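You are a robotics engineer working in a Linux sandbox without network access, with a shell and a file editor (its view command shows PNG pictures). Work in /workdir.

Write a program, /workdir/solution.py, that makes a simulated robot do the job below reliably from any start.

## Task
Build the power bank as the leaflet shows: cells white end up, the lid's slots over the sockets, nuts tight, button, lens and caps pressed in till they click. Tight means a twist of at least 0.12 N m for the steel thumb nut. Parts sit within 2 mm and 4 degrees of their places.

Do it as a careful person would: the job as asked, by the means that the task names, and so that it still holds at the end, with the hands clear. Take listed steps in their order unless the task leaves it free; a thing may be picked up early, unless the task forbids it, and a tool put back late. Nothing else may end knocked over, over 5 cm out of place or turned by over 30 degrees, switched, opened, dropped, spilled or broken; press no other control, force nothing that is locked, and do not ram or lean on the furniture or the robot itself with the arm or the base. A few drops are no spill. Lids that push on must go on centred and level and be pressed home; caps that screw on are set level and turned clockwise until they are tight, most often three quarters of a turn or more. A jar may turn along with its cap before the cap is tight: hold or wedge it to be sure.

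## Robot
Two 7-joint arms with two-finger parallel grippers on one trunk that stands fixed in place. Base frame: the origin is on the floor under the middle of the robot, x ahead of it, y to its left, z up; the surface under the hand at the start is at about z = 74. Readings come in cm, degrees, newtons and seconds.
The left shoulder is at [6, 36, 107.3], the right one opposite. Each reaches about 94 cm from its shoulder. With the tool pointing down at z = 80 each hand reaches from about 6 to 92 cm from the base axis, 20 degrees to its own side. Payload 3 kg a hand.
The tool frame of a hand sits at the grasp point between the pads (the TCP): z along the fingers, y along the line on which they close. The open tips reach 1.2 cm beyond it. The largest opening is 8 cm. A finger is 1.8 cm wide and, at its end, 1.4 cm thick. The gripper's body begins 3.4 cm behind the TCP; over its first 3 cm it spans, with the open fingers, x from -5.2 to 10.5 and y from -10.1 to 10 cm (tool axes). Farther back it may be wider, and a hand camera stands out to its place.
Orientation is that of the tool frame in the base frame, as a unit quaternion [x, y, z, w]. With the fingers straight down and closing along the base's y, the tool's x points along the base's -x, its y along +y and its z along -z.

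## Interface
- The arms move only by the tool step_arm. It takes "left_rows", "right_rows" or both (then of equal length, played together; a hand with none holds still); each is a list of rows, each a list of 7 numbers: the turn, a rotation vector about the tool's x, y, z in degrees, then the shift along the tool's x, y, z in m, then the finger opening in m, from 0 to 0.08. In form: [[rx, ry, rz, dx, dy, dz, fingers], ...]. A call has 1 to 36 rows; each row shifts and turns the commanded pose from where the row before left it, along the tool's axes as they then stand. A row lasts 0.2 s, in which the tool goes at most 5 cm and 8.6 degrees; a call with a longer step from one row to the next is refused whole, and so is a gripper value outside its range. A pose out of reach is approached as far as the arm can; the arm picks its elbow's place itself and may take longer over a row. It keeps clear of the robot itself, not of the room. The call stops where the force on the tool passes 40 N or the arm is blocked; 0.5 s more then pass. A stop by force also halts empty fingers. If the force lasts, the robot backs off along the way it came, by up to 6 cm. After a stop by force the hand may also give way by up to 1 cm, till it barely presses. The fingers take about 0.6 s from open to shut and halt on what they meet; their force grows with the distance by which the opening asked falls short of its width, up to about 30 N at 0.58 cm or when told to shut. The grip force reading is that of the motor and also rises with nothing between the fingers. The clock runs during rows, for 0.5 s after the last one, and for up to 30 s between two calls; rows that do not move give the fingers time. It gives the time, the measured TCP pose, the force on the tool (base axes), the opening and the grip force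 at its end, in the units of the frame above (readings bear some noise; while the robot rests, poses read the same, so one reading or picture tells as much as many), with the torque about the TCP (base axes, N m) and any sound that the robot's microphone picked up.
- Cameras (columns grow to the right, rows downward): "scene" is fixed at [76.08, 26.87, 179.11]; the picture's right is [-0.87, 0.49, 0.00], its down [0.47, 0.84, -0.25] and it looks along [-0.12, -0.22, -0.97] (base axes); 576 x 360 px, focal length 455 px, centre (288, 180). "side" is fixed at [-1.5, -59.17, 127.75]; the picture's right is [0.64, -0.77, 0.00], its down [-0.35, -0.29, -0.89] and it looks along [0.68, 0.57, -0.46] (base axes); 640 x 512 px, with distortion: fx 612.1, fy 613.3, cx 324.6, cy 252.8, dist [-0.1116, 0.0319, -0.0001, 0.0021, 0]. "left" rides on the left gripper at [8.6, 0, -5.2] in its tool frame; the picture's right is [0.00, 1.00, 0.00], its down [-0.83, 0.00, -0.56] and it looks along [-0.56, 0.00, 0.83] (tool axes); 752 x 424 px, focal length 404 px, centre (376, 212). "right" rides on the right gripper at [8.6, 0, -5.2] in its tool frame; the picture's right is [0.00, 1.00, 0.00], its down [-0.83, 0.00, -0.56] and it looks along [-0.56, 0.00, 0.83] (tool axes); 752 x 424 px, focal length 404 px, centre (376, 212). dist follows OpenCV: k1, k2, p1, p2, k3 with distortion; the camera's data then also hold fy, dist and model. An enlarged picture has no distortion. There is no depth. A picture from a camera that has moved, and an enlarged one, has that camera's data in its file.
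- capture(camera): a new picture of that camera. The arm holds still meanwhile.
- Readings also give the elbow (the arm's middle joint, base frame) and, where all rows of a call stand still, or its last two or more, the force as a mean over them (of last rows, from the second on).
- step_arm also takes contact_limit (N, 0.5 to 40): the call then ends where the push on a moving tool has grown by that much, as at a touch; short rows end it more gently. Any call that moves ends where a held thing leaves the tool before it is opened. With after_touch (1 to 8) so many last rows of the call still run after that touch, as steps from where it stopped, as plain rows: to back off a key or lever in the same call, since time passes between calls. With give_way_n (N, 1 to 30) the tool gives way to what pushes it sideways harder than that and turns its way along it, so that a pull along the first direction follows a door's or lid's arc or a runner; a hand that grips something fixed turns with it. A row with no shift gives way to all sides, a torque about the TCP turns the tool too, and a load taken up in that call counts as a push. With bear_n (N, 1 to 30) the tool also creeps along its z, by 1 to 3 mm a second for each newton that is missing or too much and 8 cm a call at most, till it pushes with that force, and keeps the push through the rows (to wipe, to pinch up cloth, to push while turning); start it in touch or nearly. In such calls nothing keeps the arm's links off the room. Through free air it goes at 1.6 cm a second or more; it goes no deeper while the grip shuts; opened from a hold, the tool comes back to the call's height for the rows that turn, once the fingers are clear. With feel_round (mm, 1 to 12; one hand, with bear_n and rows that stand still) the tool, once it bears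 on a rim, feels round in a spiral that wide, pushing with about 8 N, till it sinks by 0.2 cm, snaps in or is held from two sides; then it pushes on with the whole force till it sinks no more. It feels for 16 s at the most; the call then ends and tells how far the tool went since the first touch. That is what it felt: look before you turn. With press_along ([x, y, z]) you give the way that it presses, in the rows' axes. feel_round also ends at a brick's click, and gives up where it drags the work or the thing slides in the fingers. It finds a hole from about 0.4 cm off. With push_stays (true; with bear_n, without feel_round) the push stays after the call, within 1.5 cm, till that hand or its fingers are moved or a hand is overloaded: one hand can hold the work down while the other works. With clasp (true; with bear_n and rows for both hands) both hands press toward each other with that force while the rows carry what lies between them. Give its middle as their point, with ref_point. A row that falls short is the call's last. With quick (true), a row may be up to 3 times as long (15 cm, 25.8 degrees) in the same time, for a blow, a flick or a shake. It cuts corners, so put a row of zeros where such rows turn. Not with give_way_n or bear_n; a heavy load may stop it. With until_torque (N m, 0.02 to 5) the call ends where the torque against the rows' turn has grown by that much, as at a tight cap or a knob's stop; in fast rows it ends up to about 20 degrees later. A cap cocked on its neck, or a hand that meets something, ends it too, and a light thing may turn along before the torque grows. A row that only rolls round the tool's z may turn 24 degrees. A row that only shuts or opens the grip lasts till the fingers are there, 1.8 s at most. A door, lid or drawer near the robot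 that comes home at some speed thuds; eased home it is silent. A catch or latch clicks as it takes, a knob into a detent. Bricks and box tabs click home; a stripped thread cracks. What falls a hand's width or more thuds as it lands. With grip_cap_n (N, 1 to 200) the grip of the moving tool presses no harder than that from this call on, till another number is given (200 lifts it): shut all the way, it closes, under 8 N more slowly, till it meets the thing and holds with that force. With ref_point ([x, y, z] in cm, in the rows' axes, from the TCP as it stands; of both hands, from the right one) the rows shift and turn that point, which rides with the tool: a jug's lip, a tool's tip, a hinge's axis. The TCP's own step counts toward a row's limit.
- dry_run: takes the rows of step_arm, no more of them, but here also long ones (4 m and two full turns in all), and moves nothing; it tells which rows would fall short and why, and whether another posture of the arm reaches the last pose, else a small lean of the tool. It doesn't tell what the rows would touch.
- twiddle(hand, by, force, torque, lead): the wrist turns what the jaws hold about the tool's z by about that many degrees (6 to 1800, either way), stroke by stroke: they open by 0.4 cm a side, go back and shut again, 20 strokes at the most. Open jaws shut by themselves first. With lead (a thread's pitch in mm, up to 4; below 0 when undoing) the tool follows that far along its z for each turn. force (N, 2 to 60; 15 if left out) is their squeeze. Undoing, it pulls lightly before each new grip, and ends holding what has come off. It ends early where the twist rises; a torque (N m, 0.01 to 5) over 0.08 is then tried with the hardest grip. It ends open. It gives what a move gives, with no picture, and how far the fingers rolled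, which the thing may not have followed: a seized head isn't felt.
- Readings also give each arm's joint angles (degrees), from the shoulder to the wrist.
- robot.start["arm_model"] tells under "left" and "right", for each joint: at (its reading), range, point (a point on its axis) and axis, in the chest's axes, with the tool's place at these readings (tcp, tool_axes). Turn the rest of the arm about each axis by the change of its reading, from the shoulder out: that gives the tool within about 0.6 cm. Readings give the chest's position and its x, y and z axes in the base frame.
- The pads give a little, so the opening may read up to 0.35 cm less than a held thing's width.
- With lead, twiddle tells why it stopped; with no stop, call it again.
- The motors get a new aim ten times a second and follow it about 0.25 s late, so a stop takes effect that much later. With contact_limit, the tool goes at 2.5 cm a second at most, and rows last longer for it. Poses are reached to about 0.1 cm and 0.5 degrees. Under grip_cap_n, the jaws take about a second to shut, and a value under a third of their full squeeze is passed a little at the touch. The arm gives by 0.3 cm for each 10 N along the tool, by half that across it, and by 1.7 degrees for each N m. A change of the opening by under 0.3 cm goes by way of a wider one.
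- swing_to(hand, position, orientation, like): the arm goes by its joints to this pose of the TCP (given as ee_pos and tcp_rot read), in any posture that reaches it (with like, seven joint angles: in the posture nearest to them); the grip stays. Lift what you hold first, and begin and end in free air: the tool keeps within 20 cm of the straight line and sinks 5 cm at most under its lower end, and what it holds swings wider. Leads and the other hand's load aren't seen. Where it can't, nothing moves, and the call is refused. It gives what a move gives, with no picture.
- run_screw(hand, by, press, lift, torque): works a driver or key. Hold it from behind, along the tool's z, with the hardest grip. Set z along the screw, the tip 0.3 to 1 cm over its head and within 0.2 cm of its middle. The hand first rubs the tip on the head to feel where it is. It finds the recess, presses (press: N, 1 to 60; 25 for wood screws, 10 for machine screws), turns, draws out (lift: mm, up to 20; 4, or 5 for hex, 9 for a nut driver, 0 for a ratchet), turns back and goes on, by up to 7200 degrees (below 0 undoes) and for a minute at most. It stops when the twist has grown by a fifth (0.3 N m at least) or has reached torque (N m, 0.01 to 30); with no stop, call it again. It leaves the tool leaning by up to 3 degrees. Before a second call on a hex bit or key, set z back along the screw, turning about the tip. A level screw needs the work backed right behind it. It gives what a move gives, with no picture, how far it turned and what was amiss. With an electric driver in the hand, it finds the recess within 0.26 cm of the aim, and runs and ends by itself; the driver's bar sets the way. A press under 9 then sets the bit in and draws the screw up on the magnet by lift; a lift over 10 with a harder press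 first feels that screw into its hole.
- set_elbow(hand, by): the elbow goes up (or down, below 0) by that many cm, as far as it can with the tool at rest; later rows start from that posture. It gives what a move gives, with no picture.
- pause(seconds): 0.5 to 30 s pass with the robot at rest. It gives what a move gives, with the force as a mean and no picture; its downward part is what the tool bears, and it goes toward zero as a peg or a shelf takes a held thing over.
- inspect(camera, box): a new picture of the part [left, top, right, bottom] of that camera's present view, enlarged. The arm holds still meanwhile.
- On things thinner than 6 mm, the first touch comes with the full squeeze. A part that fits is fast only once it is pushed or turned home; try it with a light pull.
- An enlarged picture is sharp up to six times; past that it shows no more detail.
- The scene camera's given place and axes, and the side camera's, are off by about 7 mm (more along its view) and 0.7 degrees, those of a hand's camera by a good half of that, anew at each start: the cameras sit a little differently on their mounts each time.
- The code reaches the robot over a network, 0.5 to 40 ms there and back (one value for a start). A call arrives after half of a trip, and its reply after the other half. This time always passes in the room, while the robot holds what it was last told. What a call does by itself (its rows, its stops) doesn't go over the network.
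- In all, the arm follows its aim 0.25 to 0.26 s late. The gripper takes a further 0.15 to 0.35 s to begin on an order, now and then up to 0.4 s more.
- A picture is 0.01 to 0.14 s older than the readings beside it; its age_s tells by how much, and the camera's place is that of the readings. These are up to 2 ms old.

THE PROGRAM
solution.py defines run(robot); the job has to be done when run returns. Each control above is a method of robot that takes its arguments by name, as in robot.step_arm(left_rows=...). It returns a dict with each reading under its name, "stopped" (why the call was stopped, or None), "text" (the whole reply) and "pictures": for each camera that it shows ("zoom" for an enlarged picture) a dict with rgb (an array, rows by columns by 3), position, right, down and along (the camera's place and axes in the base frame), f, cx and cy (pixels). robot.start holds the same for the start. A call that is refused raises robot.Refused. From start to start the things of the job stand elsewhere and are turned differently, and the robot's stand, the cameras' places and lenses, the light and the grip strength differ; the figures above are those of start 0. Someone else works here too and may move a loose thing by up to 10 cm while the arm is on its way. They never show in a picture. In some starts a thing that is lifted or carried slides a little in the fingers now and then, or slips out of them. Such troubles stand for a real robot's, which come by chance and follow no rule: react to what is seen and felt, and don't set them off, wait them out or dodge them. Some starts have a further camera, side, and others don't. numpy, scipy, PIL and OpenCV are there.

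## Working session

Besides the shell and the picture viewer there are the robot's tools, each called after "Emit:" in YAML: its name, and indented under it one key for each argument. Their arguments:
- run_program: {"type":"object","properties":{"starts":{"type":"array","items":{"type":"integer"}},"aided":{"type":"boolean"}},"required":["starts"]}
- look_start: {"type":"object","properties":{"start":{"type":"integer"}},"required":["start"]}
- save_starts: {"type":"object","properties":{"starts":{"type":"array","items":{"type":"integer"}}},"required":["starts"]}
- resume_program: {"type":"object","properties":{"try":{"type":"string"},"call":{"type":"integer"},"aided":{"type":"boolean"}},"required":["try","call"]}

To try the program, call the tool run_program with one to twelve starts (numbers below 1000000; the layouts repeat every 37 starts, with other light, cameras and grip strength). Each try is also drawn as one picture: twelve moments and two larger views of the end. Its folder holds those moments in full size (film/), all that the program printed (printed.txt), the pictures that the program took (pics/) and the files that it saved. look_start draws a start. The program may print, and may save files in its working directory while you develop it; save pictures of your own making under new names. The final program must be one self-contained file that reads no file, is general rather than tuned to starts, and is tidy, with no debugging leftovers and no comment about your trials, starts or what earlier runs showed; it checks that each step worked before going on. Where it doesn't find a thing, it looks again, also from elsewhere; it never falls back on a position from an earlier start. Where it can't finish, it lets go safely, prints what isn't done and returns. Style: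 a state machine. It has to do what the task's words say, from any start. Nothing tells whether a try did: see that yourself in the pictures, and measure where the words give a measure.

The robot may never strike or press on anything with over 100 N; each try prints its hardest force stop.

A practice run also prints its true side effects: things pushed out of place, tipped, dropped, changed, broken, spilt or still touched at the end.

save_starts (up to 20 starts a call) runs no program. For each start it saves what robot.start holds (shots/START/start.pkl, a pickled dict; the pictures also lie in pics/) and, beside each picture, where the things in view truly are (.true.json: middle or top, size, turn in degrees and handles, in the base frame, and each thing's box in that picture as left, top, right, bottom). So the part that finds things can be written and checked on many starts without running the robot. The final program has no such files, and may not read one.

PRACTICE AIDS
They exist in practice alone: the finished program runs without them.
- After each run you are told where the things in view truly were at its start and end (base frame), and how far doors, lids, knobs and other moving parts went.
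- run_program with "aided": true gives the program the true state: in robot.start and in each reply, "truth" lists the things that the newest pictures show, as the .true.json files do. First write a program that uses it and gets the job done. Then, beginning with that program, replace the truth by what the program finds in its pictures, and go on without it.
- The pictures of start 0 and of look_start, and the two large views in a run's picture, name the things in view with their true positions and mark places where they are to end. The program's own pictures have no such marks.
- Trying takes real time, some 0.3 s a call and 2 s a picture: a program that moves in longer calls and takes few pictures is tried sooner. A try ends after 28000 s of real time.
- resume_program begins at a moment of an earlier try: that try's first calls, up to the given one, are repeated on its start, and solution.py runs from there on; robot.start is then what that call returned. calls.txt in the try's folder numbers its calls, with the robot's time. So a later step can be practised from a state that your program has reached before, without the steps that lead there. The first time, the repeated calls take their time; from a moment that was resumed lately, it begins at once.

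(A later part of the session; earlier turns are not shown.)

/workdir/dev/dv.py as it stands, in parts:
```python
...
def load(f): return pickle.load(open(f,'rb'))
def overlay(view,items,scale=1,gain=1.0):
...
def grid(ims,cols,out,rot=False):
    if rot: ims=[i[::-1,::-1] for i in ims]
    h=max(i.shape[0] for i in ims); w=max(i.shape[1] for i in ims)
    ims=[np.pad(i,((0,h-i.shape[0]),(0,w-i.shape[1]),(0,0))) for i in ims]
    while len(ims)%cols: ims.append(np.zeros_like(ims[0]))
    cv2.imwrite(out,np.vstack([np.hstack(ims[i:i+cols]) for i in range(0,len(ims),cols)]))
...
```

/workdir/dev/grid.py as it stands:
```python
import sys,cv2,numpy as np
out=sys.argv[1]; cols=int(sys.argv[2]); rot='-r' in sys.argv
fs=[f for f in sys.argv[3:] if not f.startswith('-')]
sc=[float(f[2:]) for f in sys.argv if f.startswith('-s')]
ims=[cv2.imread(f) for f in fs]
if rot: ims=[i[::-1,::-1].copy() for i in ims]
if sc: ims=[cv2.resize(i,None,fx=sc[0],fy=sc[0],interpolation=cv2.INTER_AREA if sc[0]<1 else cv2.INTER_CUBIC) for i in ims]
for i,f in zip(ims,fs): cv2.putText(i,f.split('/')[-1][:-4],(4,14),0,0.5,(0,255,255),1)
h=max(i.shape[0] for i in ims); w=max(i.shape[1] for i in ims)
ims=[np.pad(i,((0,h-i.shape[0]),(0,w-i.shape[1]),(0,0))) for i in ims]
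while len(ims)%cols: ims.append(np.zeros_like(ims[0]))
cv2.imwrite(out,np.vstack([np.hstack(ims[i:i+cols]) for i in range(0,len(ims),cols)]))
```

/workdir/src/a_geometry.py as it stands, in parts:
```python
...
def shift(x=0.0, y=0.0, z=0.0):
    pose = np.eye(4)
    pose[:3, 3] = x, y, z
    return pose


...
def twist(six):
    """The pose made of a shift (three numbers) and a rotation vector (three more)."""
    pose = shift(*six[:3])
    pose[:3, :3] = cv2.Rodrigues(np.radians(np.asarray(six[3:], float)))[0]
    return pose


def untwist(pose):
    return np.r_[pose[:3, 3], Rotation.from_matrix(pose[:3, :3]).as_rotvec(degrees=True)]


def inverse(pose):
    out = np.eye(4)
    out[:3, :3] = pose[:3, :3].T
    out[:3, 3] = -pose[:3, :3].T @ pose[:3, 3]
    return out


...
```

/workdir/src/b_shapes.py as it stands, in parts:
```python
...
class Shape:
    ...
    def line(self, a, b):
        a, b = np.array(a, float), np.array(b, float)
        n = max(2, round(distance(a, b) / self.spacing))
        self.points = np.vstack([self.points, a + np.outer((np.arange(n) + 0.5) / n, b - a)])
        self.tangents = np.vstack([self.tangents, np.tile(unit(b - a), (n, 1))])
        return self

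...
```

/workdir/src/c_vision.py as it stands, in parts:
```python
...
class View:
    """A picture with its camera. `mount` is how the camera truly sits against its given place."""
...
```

View /workdir/start0/pics/000_scene.png

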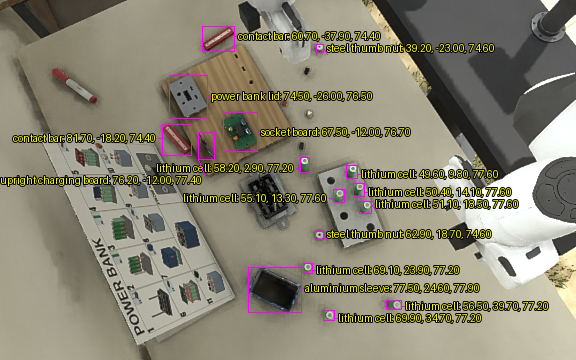

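```bash
cd /workdir; ls runs/010_start0 | head -100; cat dev/e6.py; cat shots/0/pics/000_scene.true.json | head -c 2500
```

```text
calls.txt
cleft0.pkl
cleft0.png
cleft0_r.pkl
cleft1.pkl
cleft1.png
cleft10.pkl
cleft10.png
cleft10_r.pkl
cleft11.pkl
cleft11.png
cleft11_r.pkl
cleft12.pkl
cleft12.png
cleft12_r.pkl
cleft13.pkl
cleft13.png
cleft13_r.pkl
cleft1_r.pkl
cleft2.pkl
cleft2.png
cleft2_r.pkl
cleft3.pkl
cleft3.png
cleft3_r.pkl
cleft4.pkl
cleft4.png
cleft4_r.pkl
cleft5.pkl
cleft5.png
cleft5_r.pkl
cleft6.pkl
cleft6.png
cleft6_r.pkl
cleft7.pkl
cleft7.png
cleft7_r.pkl
cleft8.pkl
cleft8.png
cleft8_r.pkl
cleft9.pkl
cleft9.png
cleft9_r.pkl
cright0.pkl
cright0.png
cright0_r.pkl
cright1.pkl
cright1.png
cright10.pkl
cright10.png
cright10_r.pkl
cright11.pkl
cright11.png
cright11_r.pkl
cright12.pkl
cright12.png
cright12_r.pkl
cright13.pkl
cright13.png
cright13_r.pkl
cright1_r.pkl
cright2.pkl
cright2.png
cright2_r.pkl
cright3.pkl
cright3.png
cright3_r.pkl
cright4.pkl
cright4.png
cright4_r.pkl
cright5.pkl
cright5.png
cright5_r.pkl
cright6.pkl
cright6.png
cright6_r.pkl
cright7.pkl
cright7.png
cright7_r.pkl
cright8.pkl
cright8.png
cright8_r.pkl
cright9.pkl
cright9.png
cright9_r.pkl
film
film.png
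fleft0.5_0.pkl
fleft0.5_0.png
fleft0.5_0_r.pkl
fleft4_0.pkl
fleft4_0.png
fleft4_0_r.pkl
fleft8_0.pkl
fleft8_0.png
fleft8_0_r.pkl
fleft8_1.pkl
fleft8_1.png
fleft8_1_r.pkl
fright0.5_0.pkl
def zoomat(b,h,t,half,name):
    p,R=b.pose(h); c=p+R@np.array([8.65,0,-5.22])
    al=R@np.array([-0.5634,0,0.8262]); ri=R[:,1]; do=np.cross(al,ri)
    d=np.array(t)-c; z=d@al; u=376+403.7*(d@ri)/z; v=212+403.7*(d@do)/z
    hh=max(35.4,half*403.7/z); hw=hh*752/424
    hh=min(hh,211);hw=min(hw,375);u=np.clip(u,hw,752-hw);v=np.clip(v,hh,424-hh)
    b.zoom(h,[u-hw,v-hh,u+hw,v+hh],name)
    pickle.dump({a:v for a,v in b.last.items() if a!='pictures'},open(name+'_r.pkl','wb'))
def frame(z,x):
    z=np.array(z,float);z/=np.linalg.norm(z);x=np.array(x,float);x-=z*(x@z);x/=np.linalg.norm(x)
    return np.array([x,np.cross(z,x),z]).T
def run(robot):
    b=Bot(robot); log={}
    b.move('left',[40,40,110]); b.move('right',[66,-20,95],DOWN)
    def st(rows,tag,**k):
        b.last=robot.step_arm(right_rows=rows,**k)
        p,R=b.pose('right')
        log.setdefault(tag,[]).append([*p,*Rot.from_matrix(R@DOWN.T).as_rotvec(degrees=True),b.last['time_s']])
    Z=[0,0,0,0,0,0,.08]
    for i in range(16): st([[0,0,0,0,0,0.002*(-1)**i,.08],Z],'z2mm')
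    for i in range(16): st([[0,0,0,0,0,0.002*(-1)**i,.08]]*5+[Z],'z5x2mm')
    for i in range(16): st([[0,0,0,0,0,0.01*(-1)**i,.08],Z],'z1cm_contact',contact_limit=5)
    for i in range(12): st([[0,0,0,0,0,0.01*(-1)**i,.08],Z],'z1cm_give',give_way_n=3)
    for i in range(8):
        st([Z,Z],'bear',bear_n=3); st([[0,0,0,0,0,-0.04,.08],[0,0,0,0,0,-0.04,.08],Z],'bearback')
        print(b.last['right_ee_pos'])
        if b.last['right_ee_pos'][2]>103: st([[0,0,0,0,0,0.04,.08]]*2,'x')
    pickle.dump(log,open('log.pkl','wb'))
    t=np.array([69,5,77.5]); k=0
    for h,sg in(('right',1),('left',-1)):
        for az,el,d,dy,dx in [(0,56,26,0,0),(0,56,27,11,0),(0,56,27,-11,0),(0,56,27,0,7),(0,35,32,0,0),(0,72,26,0,0),(90,56,26,0,0),(90,40,30,8,0),(90,78,26,-8,0),(160,60,26,0,0),(175,80,26,5,0),(45,56,22,0,0),(-45,56,27,0,0),(-65,70,27,0,0)]:
            az*=sg; dy*=sg
            b.camto(h,t+Rz(az)@np.array([dx,dy,0]),d,az,el,w=8)
            b.last=robot.pause(seconds=0.6)
            zoomat(b,h,t,7,f'c{h}{k%14}'); k+=1
        b.move(h,[45,-sg*30,105],DOWN)
        for w in(8,4,0.5):
            b.move(h,b.pose(h)[0],w=w); b.last=robot.pause(seconds=1)
            for j,box in enumerate([[70,300,290,424],[462,300,682,424]] if w==8 else [[200,226,552,424]] if w==4 else [[266,300,486,424]]):
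                b.zoom(h,box,f'f{h}{w}_{j}')
                pickle.dump({a:v for a,v in b.last.items() if a!='pictures'},open(f'f{h}{w}_{j}_r.pkl','wb'))
    b.move('left',[50,8,104],frame([0,-1,0],[-1,0,0]),w=3)
    for k,(z,x) in enumerate([([0,1,0],[-1,0,0]),([0,1,0],[0,0,1]),([0,.6,-.8],[0,-1,0]),([.6,.8,0],[-1,0,0])]):
        R=frame(z,x); al=R@np.array([-0.5634,0,0.8262]); c=np.array([50,8,104])-al*(19 if k<2 else 24)
        b.move('right',c-R@np.array([8.65,0,-5.22]),R,w=8); b.last=robot.pause(seconds=0.6)
        zoomat(b,'right',[50,9,104],3,f'pad{k}')
{"time_s": 0.0, "things": [{"name": "lithium cell", "centre": [56.5, 39.7, 77.2], "size": [1.8, 1.8, 6.5], "yaw": 61.0, "tilt": 0, "foot_top_z": [74.0, 80.5], "box": [386, 300, 401, 309]}, {"name": "lithium cell", "centre": [51.1, 18.5, 77.6], "size": [1.8, 1.8, 6.5], "yaw": -53.0, "tilt": 0, "foot_top_z": [74.4, 80.9], "box": [359, 201, 371, 213]}, {"name": "lithium cell", "centre": [50.4, 14.1, 77.6], "size": [1.8, 1.8, 6.5], "yaw": -6.0, "tilt": 0, "foot_top_z": [74.4, 80.9], "box": [353, 183, 364, 196]}, {"name": "lithium cell", "centre": [49.6, 9.8, 77.6], "size": [1.8, 1.8, 6.5], "yaw": 41.0, "tilt": 0, "foot_top_z": [74.4, 80.9], "box": [346, 165, 357, 178]}, {"name": "lithium cell", "centre": [69.9, 34.7, 77.2], "size": [1.8, 1.8, 6.5], "yaw": 99.0, "tilt": 0, "foot_top_z": [74.0, 80.5], "box": [323, 310, 334, 320]}, {"name": "lithium cell", "centre": [69.1, 23.9, 77.2], "size": [1.8, 1.8, 6.5], "yaw": -16.0, "tilt": 0, "foot_top_z": [74.0, 80.5], "box": [303, 263, 312, 273]}, {"name": "lithium cell", "centre": [55.1, 13.3, 77.6], "size": [1.8, 1.8, 6.5], "yaw": -178.0, "tilt": 0, "foot_top_z": [74.4, 80.9], "box": [333, 189, 344, 202]}, {"name": "lithium cell", "centre": [58.2, 2.9, 77.2], "size": [1.8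, 1.8, 6.5], "yaw": -129.0, "tilt": 0, "foot_top_z": [74.0, 80.5], "box": [300, 157, 309, 172]}, {"name": "upright charging board", "centre": [76.2, -12.0, 77.4], "size": [5.8, 0.8, 6.0], "yaw": -90.0, "tilt": 3, "foot_top_z": [74.4, 80.4], "box": [198, 132, 214, 159]}, {"name": "contact bar", "centre": [60.7, -37.9, 74.4], "size": [8.5, 2.2, 0.9], "yaw": 8.0, "tilt": 0, "foot_top_z": [74.0, 74.9], "box": [202, 26, 234, 51]}, {"name": "contact bar", "centre": [81.7, -18.2, 74.4], "size": [8.5, 2.2, 0.9], "yaw": 103.0, "tilt": 0, "foot_top_z": [74.0, 74.9], "box": [162, 124, 191, 155]}, {"name": "socket board", "centre": [67.5, -12.0, 76.7], "size": [8.8, 5.0, 0.9], "yaw": -90.0, "tilt": 0, "foot_top_z": [76.2, 77.1], "box": [223, 112, 257, 151]}, {"name": "aluminium sleeve", "centre": [77.5, 24.6, 77.9], "size": [9.6, 6.0, 7.8], "yaw": -53.0, "tilt": 0, "foot_top_z": [74.0, 81.8], "box": [248, 267, 301, 312]}, {"name": "power bank lid", "centre": [74.5, -26.0, 76.5], "size": [9.6, 6.0, 0.7], "yaw": -90.0, "tilt": 0, "foot_top_z": [76.2, 76.9], "box": [169, 75, 207, 118]}, {"name": "steel thumb nut", "centre": [62.9, 18.7, 74.6], "size": [1.8, 1.8, 1.3], "yaw": 131.0, "tilt": 0, "foot_top_z": [74.0, 75.3], "box": [315, 231, 323, 239]}, {"name": "steel
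```

```bash
cd /workdir; R=runs/010_start0; python3 dev/grid.py v/a.png 2 $R/fright8_0.png $R/fright4_0.png $R/fright0.5_0.png $R/pad0.png $R/pad1.png $R/pad3.png
```

```text
(no output)
```

View /workdir/v/a.png

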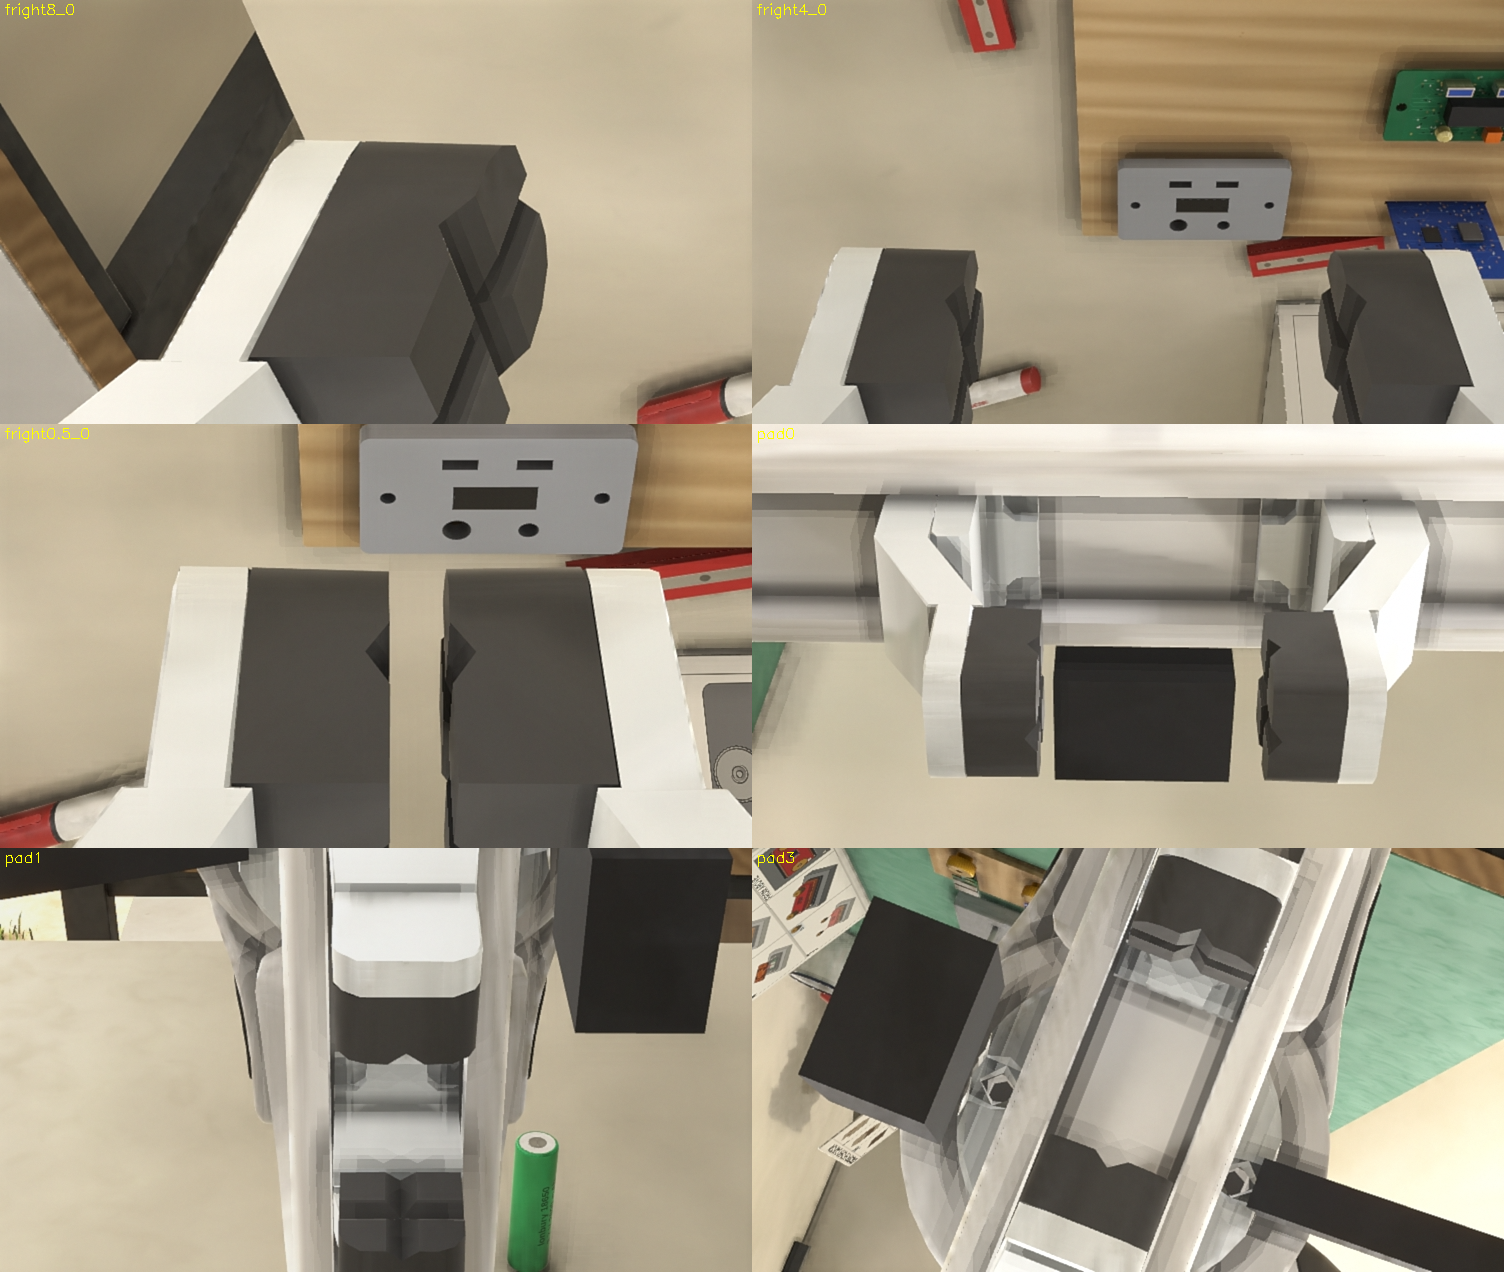

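```bash
cd /workdir/dev; cat > t6.py <<'EOF'
from dv import *
R='/workdir/runs/010_start0/'
M=load('M0.pkl'); print(M)
def tool(r,h):
    T=shift(*r[h+'_ee_pos']); T[:3,:3]=Rotation.from_quat(r[h+'_tcp_rot']).as_matrix(); return T
for h in ('right','left'):
    for n in ('8_0','8_1','4_0','0.5_0'):
        v=View(load(R+f'f{h}{n}.pkl')); r=load(R+f'f{h}{n}_r.pkl'); T=tool(r,h)
        print(h,n,r[h+'_width'],untwist(inverse(T)@v.given), v.f, v.centre, untwist(inverse(T)@v.given@twist(M[h]))[:3])
print(load(R+'fright8_0_r.pkl')['text'])
EOF
python3 t6.py
```

```text
{'right': array([-0.328, -0.04 ,  0.157,  0.165,  0.146, -0.249]), 'left': array([-0.202, -0.173, -0.238, -0.023, -0.218,  0.042])}
right 8_0 8.01 [  8.711   0.063  -5.225 -26.821 -26.847  87.098] 1379.9 [1045.5 -301.2] [ 8.656 -0.265 -5.072]
right 8_1 8.01 [  8.711   0.063  -5.225 -26.821 -26.847  87.098] 1379.9 [-294.5 -301.2] [ 8.656 -0.265 -5.072]
right 4_0 4.0 [  8.711   0.063  -5.225 -26.821 -26.847  87.098] 862.4 [375.5 -29.4] [ 8.656 -0.265 -5.072]
right 0.5_0 0.4 [  8.711   0.063  -5.225 -26.821 -26.847  87.098] 1379.9 [ 375.5 -301.2] [ 8.656 -0.265 -5.072]
left 8_0 8.03 [  8.639  -0.061  -5.277 -26.828 -26.765  87.096] 1379.9 [1045.5 -301.2] [ 8.916 -0.262 -5.377]
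left 8_1 8.03 [  8.639  -0.061  -5.277 -26.828 -26.765  87.096] 1379.9 [-294.5 -301.2] [ 8.916 -0.262 -5.377]
left 4_0 3.99 [  8.639  -0.071  -5.277 -26.828 -26.765  87.096] 862.4 [375.5 -29.4] [ 8.916 -0.272 -5.377]
left 0.5_0 0.41 [  8.639  -0.071  -5.277 -26.828 -26.765  87.096] 1379.9 [ 375.5 -301.2] [ 8.916 -0.272 -5.377]
time_s: 145.6
left_ee_pos: [39.9, 39.84, 109.95]
left_tcp_rot: [0.0, 1.0, 0.0, 0.0]
left_ft_force: [0.6, 0.4, -0.2]
left_mean force: [0.03, 0.04, -0.06]
left_ft_torque: [0.01, -0.01, 0.02]
left_width: 8.03
left_gripper_force: 0.0
left_joint angles: [-1.6, -39.0, -4.2, 150.4, -2.8, 68.5, -3.9]
left_elbow: [-7.71, 36.13, 137.35]
right_ee_pos: [44.8, -30.08, 105.07]
right_tcp_rot: [0.001, 1.0, 0.001, -0.002]
right_ft_force: [-0.1, -1.1, 0.2]
right_mean force: [0.04, 0.14, 0.03]
right_ft_torque: [0.0, -0.01, 0.01]
right_width: 8.01
right_gripper_force: 0.1
right_joint angles: [17.8, -26.1, -8.7, 148.1, -4.3, 58.1, 12.3]
right_elbow: [0.03, -39.35, 139.4]
chest position: [-0.02, -0.0, 107.29]
chest axes: [[1.0, 0.0, 0.0], [0.0, 1.0, 0.0], [0.0, 0.0, 1.0]]
```

```bash
cd /workdir/dev; cat > t6.py <<'EOF'
from dv import *
R='/workdir/runs/010_start0/'
M=load('M0.pkl')
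def tool(r,h):
    T=shift(*r[h+'_ee_pos']); T[:3,:3]=Rotation.from_quat(r[h+'_tcp_rot']).as_matrix(); return T
ims=[]
for h in ('right','left'):
    for n in ('8_0','4_0','0.5_0'):
        v=View(load(R+f'f{h}{n}.pkl'),twist(M[h])); r=load(R+f'f{h}{n}_r.pkl'); T=tool(r,h)
        w=r[h+'_width']
        s=Shape(0.1)
        for a in(-1,1):
            for y in (0,1.0,1.45):
                s.line((0.9,a*(w/2+y),-0.9),(0.9,a*(w/2+y),0.9))
            s.line((0.9,a*w/2,-0.9),(0.9,a*(w/2+1),-0.9))
            s.line((0.9,a*w/2,0.9),(0.9,a*(w/2+1.4),0.9))
            s.line((0.7,a*w/2,1.2),(0.7,a*(w/2+1.4),1.2))
            s.line((0.9,a*w/2,0),(0.9,a*(w/2+.4),0))
        ims.append(overlay(v,[(s,T)],gain=1.5))
grid(ims,2,'/workdir/v/a.png')
EOF
python3 t6.py
```

```text
(no output)
```

View /workdir/v/a.png

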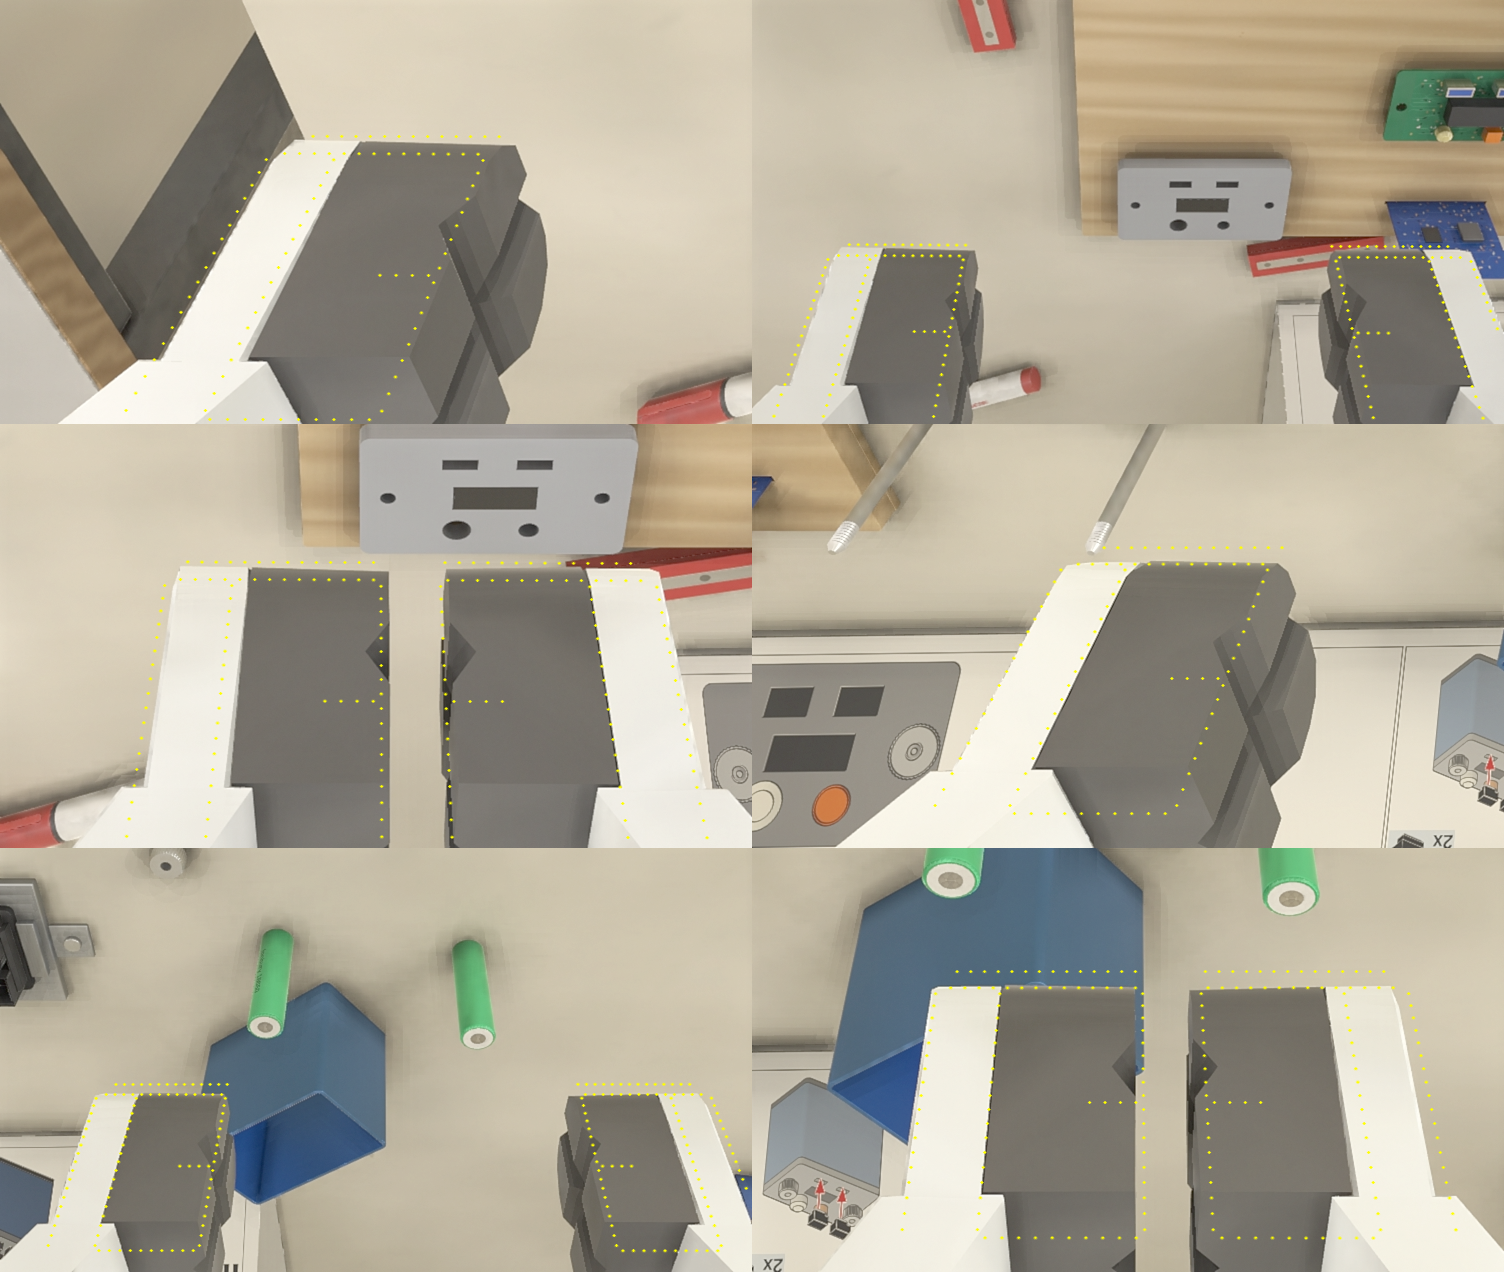

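```bash
cd /workdir/dev; cat > t7.py <<'EOF'
from dv import *
R='/workdir/runs/010_start0/'
def tool(r,h):
    T=shift(*r[h+'_ee_pos']); T[:3,:3]=Rotation.from_quat(r[h+'_tcp_rot']).as_matrix(); return T
for h in ('right','left'):
    for n in range(14):
        v=View(load(R+f'c{h}{n}.pkl')); r=load(R+f'c{h}{n}_r.pkl'); T=tool(r,h)
        print(h,n,T[:3,3],T[:3,2],untwist(inverse(T)@v.given))
p=load(R+'cright3.pkl'); print({k:v for k,v in p.items() if k!='rgb'})
for s in range(12):
    r=load(f'/workdir/shots/{s}/start.pkl')
    print(s,*[untwist(inverse(tool(r,h))@View(r['pictures'][h]).given) for h in('right','left')],r['pictures']['left']['f'],r['pictures']['right']['f'])
EOF
python3 t7.py
```

```text
right 0 [63.3   4.91 93.49] [ 0.  0. -1.] [  8.7     0.06   -5.24  -26.838 -26.861  87.074]
right 1 [62.32 16.07 94.67] [-0.012 -0.002 -1.   ] [  8.703   0.089  -5.216 -26.86  -26.813  87.092]
right 2 [62.61 -6.06 94.57] [-0.008  0.002 -1.   ] [  8.682   0.058  -5.241 -26.915 -26.913  87.108]
right 3 [69.48  5.12 94.79] [ 0.     0.002 -1.   ] [  8.71    0.03   -5.22  -26.89  -26.898  87.046]
right 4 [52.83  4.85 94.09] [ 0.35  -0.002 -0.937] [  8.696   0.072  -5.238 -26.862 -26.847  87.087]
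right 5 [67.74  4.9  94.76] [-0.275  0.002 -0.961] [  8.715   0.073  -5.222 -26.761 -26.868  87.105]
right 6 [69.07 -0.95 93.76] [-0.004 -0.007 -1.   ] [  8.608   0.054  -5.239 -26.762 -26.793  87.066]
right 7 [60.85 -8.12 93.98] [ 0.002  0.268 -0.964] [  8.594   0.041  -5.19  -26.815 -26.896  86.993]
right 8 [73.46  2.35 94.59] [-0.001 -0.237 -0.971] [  8.572   0.073  -5.256 -26.729 -26.882  87.021]
right 9 [73.41  3.67 94.46] [ 0.07  -0.027 -0.997] [  8.596  -0.006  -5.228 -26.742 -26.762  87.113]
right 10 [67.4   0.13 94.77] [ 0.413 -0.036 -0.91 ] [  8.612  -0.067  -5.251 -26.824 -26.659  87.094]
right 11 [66.41  2.36 90.49] [-0.003 -0.008 -1.   ] [  8.64    0.066  -5.233 -26.763 -26.802  87.016]
right 12 [64.41  9.49 94.62] [-0.006  0.007 -1.   ] [  8.688  -0.015  -5.233 -26.921 -26.775  87.148]
right 13 [68.17  6.97 95.62] [-0.104  0.221 -0.97 ] [  8.716  -0.017  -5.216 -26.921 -26.748  87.123]
left 0 [63.05  5.03 93.74] [ 0.  0. -1.] [  8.64   -0.04   -5.26  -26.829 -26.856  87.067]
left 1 [62.45 -5.92 94.73] [-0.006  0.002 -1.   ] [  8.622  -0.042  -5.268 -26.756 -26.829  87.077]
left 2 [62.52 15.94 94.41] [-0.006 -0.002 -1.   ] [  8.622  -0.021  -5.278 -26.892 -26.852  87.109]
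left 3 [69.56  4.86 94.62] [-0.006 -0.002 -1.   ] [  8.662  -0.041  -5.238 -26.904 -26.851  87.095]
left 4 [52.94  5.31 94.2 ] [ 0.356 -0.003 -0.935] [  8.618  -0.085  -5.272 -26.782 -26.805  87.099]
left 5 [67.65  4.92 94.84] [-0.285  0.001 -0.959] [  8.633  -0.04   -5.248 -26.816 -26.766  87.084]
left 6 [69.04 10.8  93.72] [ 0.004  0.004 -1.   ] [  8.562   0.002  -5.254 -26.831 -26.772  87.059]
left 7 [61.12 18.39 94.32] [-0.004 -0.268 -0.964] [  8.56   -0.017  -5.241 -26.836 -26.682  87.214]
left 8 [76.27  4.75 94.75] [ 0.002  0.355 -0.935] [  8.622  -0.041  -5.275 -26.942 -26.748  87.133]
left 9 [73.48  6.59 94.13] [ 0.075  0.025 -0.997] [  8.591   0.046  -5.239 -26.806 -26.686  87.113]
left 10 [67.23 10.03 94.73] [ 0.406  0.032 -0.913] [  8.652   0.042  -5.231 -26.809 -26.711  87.122]
left 11 [66.48  7.56 90.43] [-0.001  0.009 -1.   ] [  8.599  -0.025  -5.242 -26.956 -26.909  86.988]
left 12 [64.45  0.4  94.7 ] [-0.002 -0.01  -1.   ] [  8.672  -0.037  -5.265 -26.789 -26.921  87.041]
left 13 [68.1   3.12 95.62] [-0.107 -0.224 -0.969] [  8.71   -0.02   -5.214 -26.826 -26.929  87.073]
{'position': array([ 60.77,   5.14, 100.01]), 'right': array([-0.   ,  1.   ,  0.002]), 'down': array([ 0.826, -0.001,  0.564]), 'along': array([ 0.564,  0.002, -0.826]), 'f': 702.7, 'cx': 381.2, 'cy': 369.0, 'age_s': 0.024}
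0 [  8.7     0.05   -5.22  -26.842 -26.874  87.053] [  8.63   -0.05   -5.25  -26.845 -26.873  87.061] 403.7 403.7
1 [  8.72   -0.09   -5.23  -26.69  -26.814  87.084] [  8.59    0.02   -5.26  -26.702 -26.821  87.071] 403.7 403.7
2 [  8.73   -0.06   -5.24  -26.8   -26.852  87.118] [  8.57   -0.01   -5.3   -26.809 -26.849  87.103] 403.7 403.7
3 [  8.66    0.05   -5.2   -26.764 -26.856  87.117] [  8.65   -0.04   -5.27  -26.755 -26.847  87.119] 403.7 403.7
4 [  8.68    0.08   -5.21  -26.943 -26.852  87.161] [  8.68   -0.05   -5.24  -26.944 -26.872  87.161] 403.7 403.7
5 [  8.7     0.05   -5.22  -26.817 -26.903  87.08 ] [  8.65   -0.06   -5.26  -26.813 -26.927  87.078] 403.7 403.7
6 [  8.66   -0.09   -5.23  -26.81  -26.803  87.106] [  8.59    0.04   -5.27  -26.815 -26.806  87.108] 403.7 403.7
7 [  8.69   -0.13   -5.25  -26.809 -26.78   87.116] [  8.58    0.01   -5.31  -26.802 -26.768  87.126] 403.7 403.7
8 [  8.59   -0.06   -5.23  -26.823 -26.813  87.089] [  8.59    0.05   -5.26  -26.813 -26.809  87.08 ] 403.7 403.7
9 [  8.52    0.02   -5.24  -26.946 -26.703  87.196] [  8.68    0.04   -5.28  -26.947 -26.705  87.155] 403.7 403.7
10 [  8.57   -0.07   -5.23  -26.793 -26.774  87.056] [  8.64    0.03   -5.24  -26.812 -26.77   87.023] 403.7 403.7
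11 [  8.17   -0.05   -4.68  -26.85  -26.825  87.136] [  8.65    0.06   -5.26  -26.848 -26.846  87.127] 403.7 403.7
```

```bash
cd /workdir/dev; cat t5.py; cat > t7.py <<'EOF'
from dv import *
def tool(r,h):
    T=shift(*r[h+'_ee_pos']); T[:3,:3]=Rotation.from_quat(r[h+'_tcp_rot']).as_matrix(); return T
for s in range(11,37):
    r=load(f'/workdir/shots/{s}/start.pkl')
    print(s,*[untwist(inverse(tool(r,h))@View(r['pictures'][h]).given)[:3] for h in('right','left')],r['pictures']['left']['f'],r['right_ee_pos'],r['left_ee_pos'],r['chest position'], list(r['pictures']))
EOF
python3 t7.py
```

```text
from dv import *
Q='/workdir/runs/010_start0/'
exec(open('t4.py').read().split("m=np.load('m0.npy')")[1].split("p=dict")[0])
p0={'x': 68.972, 'y': 5.054, 'yaw': -90.033, 'ph': 0.6, 'PL': 12.374, 'PW': 8.776, 'el': 2.182, 'ew': 2.36, 'eh': 0.3, 'bx': 7.405, 'bh': 0.6, 'br': 0.457, 'sh': 10.1, 'st': 10.35, 'sr': 0.249, 'sr2': 0.101, 'ry': 1.645, 'f': 0.962, 'wh': 2.68, 'RL': 8.45, 'RW': 2.176, 'fz': 1.15, 'stl': 8.2, 'stw': 0.721, 'cx': 5.321, 'ch': 1.08, 'cl': 0.921, 'cw': 3.976, 'dy': 3.531, 'dl': 5.974}
M={}
for h in('right','left'):
    vs=[View(load(Q+f'c{h}{k}.pkl')) for k in range(14)]
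    p,m=devfit(vs,fx,p0,[.8,.6,.5,.4,.3,.2,.2,.15,.1],True,fixed=[k for k in p0 if k not in('x','y','yaw')],verbose=False)
    p,m=devfit(vs,fx,p,[0.12,0.1,0.08,0.06,0.04,0.04],True,m)
    M[h]=m
    for k,v in enumerate(vs):
        r=load(Q+f'c{h}{k}_r.pkl'); T=shift(*r[h+'_ee_pos']); T[:3,:3]=Rotation.from_quat(r[h+'_tcp_rot']).as_matrix()
        d=v.eye-(v.given@twist(m))[:3,3]
        if k<14: print(k,'off',d,' cam in tool',untwist(inverse(T)@v.given) if k<4 else '')
pickle.dump(M,open('M0.pkl','wb'))
11 [ 8.17 -0.05 -4.68] [ 8.65  0.06 -5.26] 403.7 [53.19, -14.76, 100.37] [49.35, 40.07, 102.93] [-0.01, -0.0, 107.3] ['scene', 'right', 'left', 'side']
12 [ 8.56 -0.06 -5.23] [ 8.65  0.06 -5.25] 403.7 [55.22, -35.05, 99.74] [62.41, 14.47, 106.61] [0.01, -0.01, 107.31] ['scene', 'right', 'left', 'side']
13 [ 8.6  -0.07 -5.23] [ 8.62  0.05 -5.26] 403.7 [48.6, -19.77, 104.89] [58.73, 27.29, 98.75] [0.01, -0.01, 107.29] ['scene', 'right', 'left', 'side']
14 [ 8.72 -0.02 -5.24] [ 8.61 -0.02 -5.25] 403.7 [45.39, -24.52, 99.9] [58.76, 11.88, 100.54] [0.01, 0.01, 107.29] ['scene', 'right', 'left', 'side']
15 [ 8.7   0.07 -5.24] [ 8.65 -0.06 -5.27] 403.7 [50.74, -24.31, 105.97] [66.25, 21.24, 105.0] [-0.0, -0.01, 107.3] ['scene', 'right', 'left', 'side']
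16 [ 8.58  0.07 -5.25] [ 8.69  0.   -5.24] 403.7 [52.97, -18.43, 102.18] [56.96, 29.28, 104.48] [0.0, 0.03, 107.3] ['scene', 'right', 'left', 'side']
17 [ 8.59  0.09 -5.25] [ 8.68 -0.04 -5.28] 403.7 [55.08, -32.0, 105.97] [60.29, 17.65, 103.43] [-0.01, -0.01, 107.29] ['scene', 'right', 'left', 'side']
18 [ 8.65  0.08 -5.23] [ 8.65 -0.05 -5.28] 403.7 [58.24, -10.55, 106.18] [52.72, 38.26, 105.52] [-0.0, -0.01, 107.31] ['scene', 'right', 'left', 'side']
19 [ 8.51  0.03 -5.24] [ 8.69  0.07 -5.27] 403.7 [62.09, -10.14, 106.77] [46.32, 26.18, 102.68] [-0.0, 0.01, 107.29] ['scene', 'right', 'left', 'side']
20 [ 8.66 -0.08 -5.23] [ 8.57  0.03 -5.23] 403.7 [57.44, -25.9, 107.88] [63.59, 24.3, 109.03] [-0.0, -0.0, 107.3] ['scene', 'right', 'left', 'side']
21 [ 8.64  0.1  -5.23] [ 8.68 -0.04 -5.24] 403.7 [49.74, -32.92, 100.05] [61.13, 19.87, 109.45] [0.01, -0.0, 107.3] ['scene', 'right', 'left', 'side']
22 [ 8.72 -0.01 -5.22] [ 8.62 -0.02 -5.26] 403.7 [47.81, -29.56, 102.34] [47.93, 7.57, 100.88] [-0.01, 0.01, 107.3] ['scene', 'right', 'left', 'side']
23 [ 8.54 -0.05 -5.22] [ 8.65  0.04 -5.31] 403.7 [47.85, -34.33, 107.9] [61.82, 13.52, 99.15] [-0.01, -0.0, 107.29] ['scene', 'right', 'left', 'side']
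24 [ 8.71 -0.05 -5.23] [ 8.58  0.   -5.27] 403.7 [48.41, -26.82, 104.79] [58.38, 19.93, 100.96] [-0.0, 0.0, 107.31] ['scene', 'right', 'left', 'side']
25 [ 8.32 -0.04 -4.91] [ 8.66  0.05 -5.27] 403.7 [62.04, -20.25, 102.13] [49.83, 31.24, 105.39] [0.0, -0.01, 107.3] ['scene', 'right', 'left', 'side']
26 [ 8.72  0.03 -5.23] [ 8.6  -0.03 -5.27] 403.7 [60.55, -16.36, 108.2] [49.51, 31.22, 101.35] [0.02, 0.01, 107.3] ['scene', 'right', 'left', 'side']
27 [ 8.62  0.07 -5.23] [ 8.68 -0.03 -5.25] 403.7 [58.33, -18.61, 102.03] [49.29, 25.5, 103.87] [-0.0, 0.01, 107.3] ['scene', 'right', 'left', 'side']
28 [ 8.56  0.08 -5.26] [ 8.66  0.02 -5.27] 403.7 [62.53, -25.21, 102.42] [53.56, 31.35, 106.29] [0.03, -0.0, 107.3] ['scene', 'right', 'left', 'side']
29 [ 8.68  0.12 -5.22] [ 8.69 -0.03 -5.26] 403.7 [50.78, -11.96, 105.7] [59.48, 31.55, 103.37] [-0.01, 0.01, 107.29] ['scene', 'right', 'left', 'side']
30 [ 8.56 -0.04 -5.25] [ 8.66  0.08 -5.24] 403.7 [47.83, -8.22, 104.24] [43.16, 29.71, 100.92] [-0.0, 0.01, 107.31] ['scene', 'right', 'left', 'side']
31 [ 8.73  0.   -5.25] [ 8.6   -0.027 -5.26 ] 403.7 [57.89, -31.31, 102.99] [49.57, 21.03, 100.35] [0.0, 0.0, 107.29] ['scene', 'right', 'left', 'side']
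32 [ 8.71 -0.04 -5.23] [ 8.61 -0.01 -5.23] 403.7 [56.61, -16.8, 108.26] [56.09, 26.39, 106.12] [-0.01, 0.0, 107.3] ['scene', 'right', 'left', 'side']
33 [ 8.7  -0.03 -5.23] [ 8.61 -0.02 -5.26] 403.7 [55.74, -21.88, 105.21] [61.71, 31.12, 101.81] [-0.01, 0.0, 107.31] ['scene', 'right', 'left', 'side']
34 [ 8.73  0.   -5.22] [ 8.61 -0.04 -5.24] 403.7 [66.25, -18.44, 100.77] [54.38, 22.57, 107.06] [-0.01, 0.01, 107.3] ['scene', 'right', 'left', 'side']
35 [ 8.74 -0.04 -5.23] [ 8.6  -0.03 -5.3 ] 403.7 [60.39, -20.61, 99.29] [43.96, 31.87, 102.79] [0.01, 0.01, 107.3] ['scene', 'right', 'left', 'side']
36 [ 8.59 -0.07 -5.2 ] [ 8.67  0.05 -5.26] 403.7 [66.3, -17.29, 101.9] [56.0, 35.46, 102.83] [0.01, 0.01, 107.29] ['scene', 'right', 'left', 'side']
```

```bash
cd /workdir/dev; python3 -c "
from dv import *
L=load('/workdir/runs/010_start0/log.pkl')
for k,v in L.items():
    v=np.array(v); print(k); 
    v[:,:3]-=[66,-20,95]
    print(np.round(np.c_[v[:,:6],np.diff(v[:,6],prepend=v[0,6])],2)[:12])
"; python3 grid.py ../v/a.png 4 -s0.6 $(for i in 1 2 3 6 7 13 17 18 20 23 24 31; do echo ../shots/$i/pics/000_scene.png; done)
```

```text
z2mm
[[-0.06 -0.04  0.05  0.    0.    0.    0.  ]
 [-0.06 -0.03  0.13  0.    0.    0.    0.9 ]
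 [-0.07 -0.05 -0.09  0.    0.    0.    0.9 ]
 [-0.03 -0.02  0.1   0.    0.    0.    1.  ]
 [ 0.03  0.08 -0.09  0.    0.    0.    0.9 ]
 [-0.01 -0.03  0.    0.    0.    0.    0.9 ]
 [-0.01 -0.02 -0.22  0.    0.    0.    0.9 ]
 [-0.03  0.    0.06  0.    0.    0.    0.9 ]
 [ 0.01 -0.02 -0.16  0.    0.    0.    1.  ]
 [-0.02 -0.02  0.02  0.    0.    0.    0.9 ]
 [-0.02 -0.02 -0.21  0.    0.    0.    0.9 ]
 [-0.02 -0.04 -0.09  0.    0.    0.    0.9 ]]
z5x2mm
[[-0.03 -0.02 -0.97  0.    0.    0.    0.  ]
 [-0.15  0.02 -0.1   0.    0.    0.    1.7 ]
 [-0.08 -0.03 -1.03  0.    0.    0.    1.8 ]
 [-0.07 -0.02 -0.04  0.    0.    0.    1.7 ]
 [-0.08 -0.02 -1.03  0.    0.    0.    1.7 ]
 [ 0.02 -0.08  0.04  0.    0.    0.    1.7 ]
 [-0.06 -0.03 -1.    0.    0.    0.    1.7 ]
 [-0.03  0.05  0.05  0.    0.    0.    1.7 ]
 [-0.05 -0.03 -0.97  0.    0.    0.    1.8 ]
 [-0.03 -0.04  0.02  0.    0.    0.    1.7 ]
 [-0.02 -0.04 -1.    0.    0.    0.    1.7 ]
 [ 0.   -0.1  -0.01  0.    0.    0.    1.7 ]]
z1cm_contact
[[-0.09 -0.02 -0.98  0.    0.    0.    0.  ]
 [-0.03  0.04 -0.01  0.    0.    0.    1.1 ]
 [-0.05  0.01 -0.96  0.    0.    0.    1.2 ]
 [-0.04  0.01  0.    0.    0.    0.    1.1 ]
 [-0.06  0.01 -1.02  0.    0.    0.    1.1 ]
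 [ 0.09  0.02 -0.06  0.    0.    0.    1.1 ]
 [ 0.01 -0.01 -1.16  0.    0.    0.    1.1 ]
 [ 0.    0.   -0.14  0.    0.    0.    1.2 ]
 [-0.11  0.06 -1.11  0.    0.    0.    1.1 ]
 [-0.13  0.05 -0.11  0.    0.    0.    1.1 ]
 [-0.02  0.   -1.1   0.    0.    0.    1.1 ]
 [-0.04  0.02 -0.03  0.    0.    0.    1.1 ]]
z1cm_give
[[-0.04 -0.01 -1.03  0.    0.    0.    0.  ]
 [-0.06 -0.01  0.03  0.    0.    0.    1.  ]
 [-0.05 -0.03 -1.    0.    0.    0.    0.9 ]
 [-0.05 -0.02 -0.07  0.    0.    0.    0.9 ]
 [-0.08 -0.02 -1.05  0.    0.    0.    0.9 ]
 [ 0.01 -0.08 -0.06  0.    0.    0.    0.9 ]
 [-0.05 -0.04 -1.08  0.    0.    0.    1.  ]
 [-0.04 -0.06 -0.02  0.    0.    0.    0.9 ]
 [-0.06 -0.03 -1.02  0.    0.    0.    0.9 ]
 [-0.04 -0.04 -0.05  0.    0.    0.    0.9 ]
 [-0.05 -0.05 -1.01  0.    0.    0.    0.9 ]
 [-0.07 -0.07 -0.01  0.    0.    0.    1.  ]]
bear
[[-0.07 -0.09 -0.24  0.    0.    0.    0.  ]
 [-0.01 -0.12  7.58  0.    0.    0.    2.  ]
 [-0.18 -0.16  7.45  0.    0.    0.    3.  ]
 [-0.26 -0.2   7.35  0.    0.    0.    2.9 ]
 [-0.31 -0.15  6.95  0.    0.    0.    3.  ]
 [-0.5  -0.1   6.68  0.    0.    0.    3.  ]
 [-0.47 -0.11  6.32  0.    0.    0.    2.9 ]
 [-0.43 -0.15  6.05  0.    0.    0.    3.  ]]
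bearback
[[-0.01 -0.13  7.84  0.    0.    0.    0.  ]
 [-0.14 -0.1  15.64  0.   -0.11  0.    2.  ]
 [-0.21 -0.2  15.58  0.    0.    0.    3.  ]
 [-0.3  -0.03 15.37  0.    0.    0.    2.9 ]
 [-0.33 -0.13 14.89  0.    0.    0.    3.  ]
 [-0.6  -0.07 14.67  0.   -0.11  0.    3.  ]
 [-0.31 -0.15 14.3   0.    0.    0.    2.9 ]
 [-0.36 -0.12 14.05  0.    0.    0.    3.  ]]
x
[[-0.19 -0.17  7.74  0.    0.    0.    0.  ]
 [-0.25 -0.16  7.61  0.    0.    0.    3.  ]
 [-0.29 -0.14  7.21  0.    0.    0.    3.  ]
 [-0.54 -0.13  6.96  0.    0.    0.    2.9 ]
 [-0.49 -0.09  6.65  0.    0.    0.    3.  ]
 [-0.42 -0.09  6.37  0.    0.    0.    3.  ]
 [-0.54  0.07  6.24  0.    0.    0.    2.9 ]]
```

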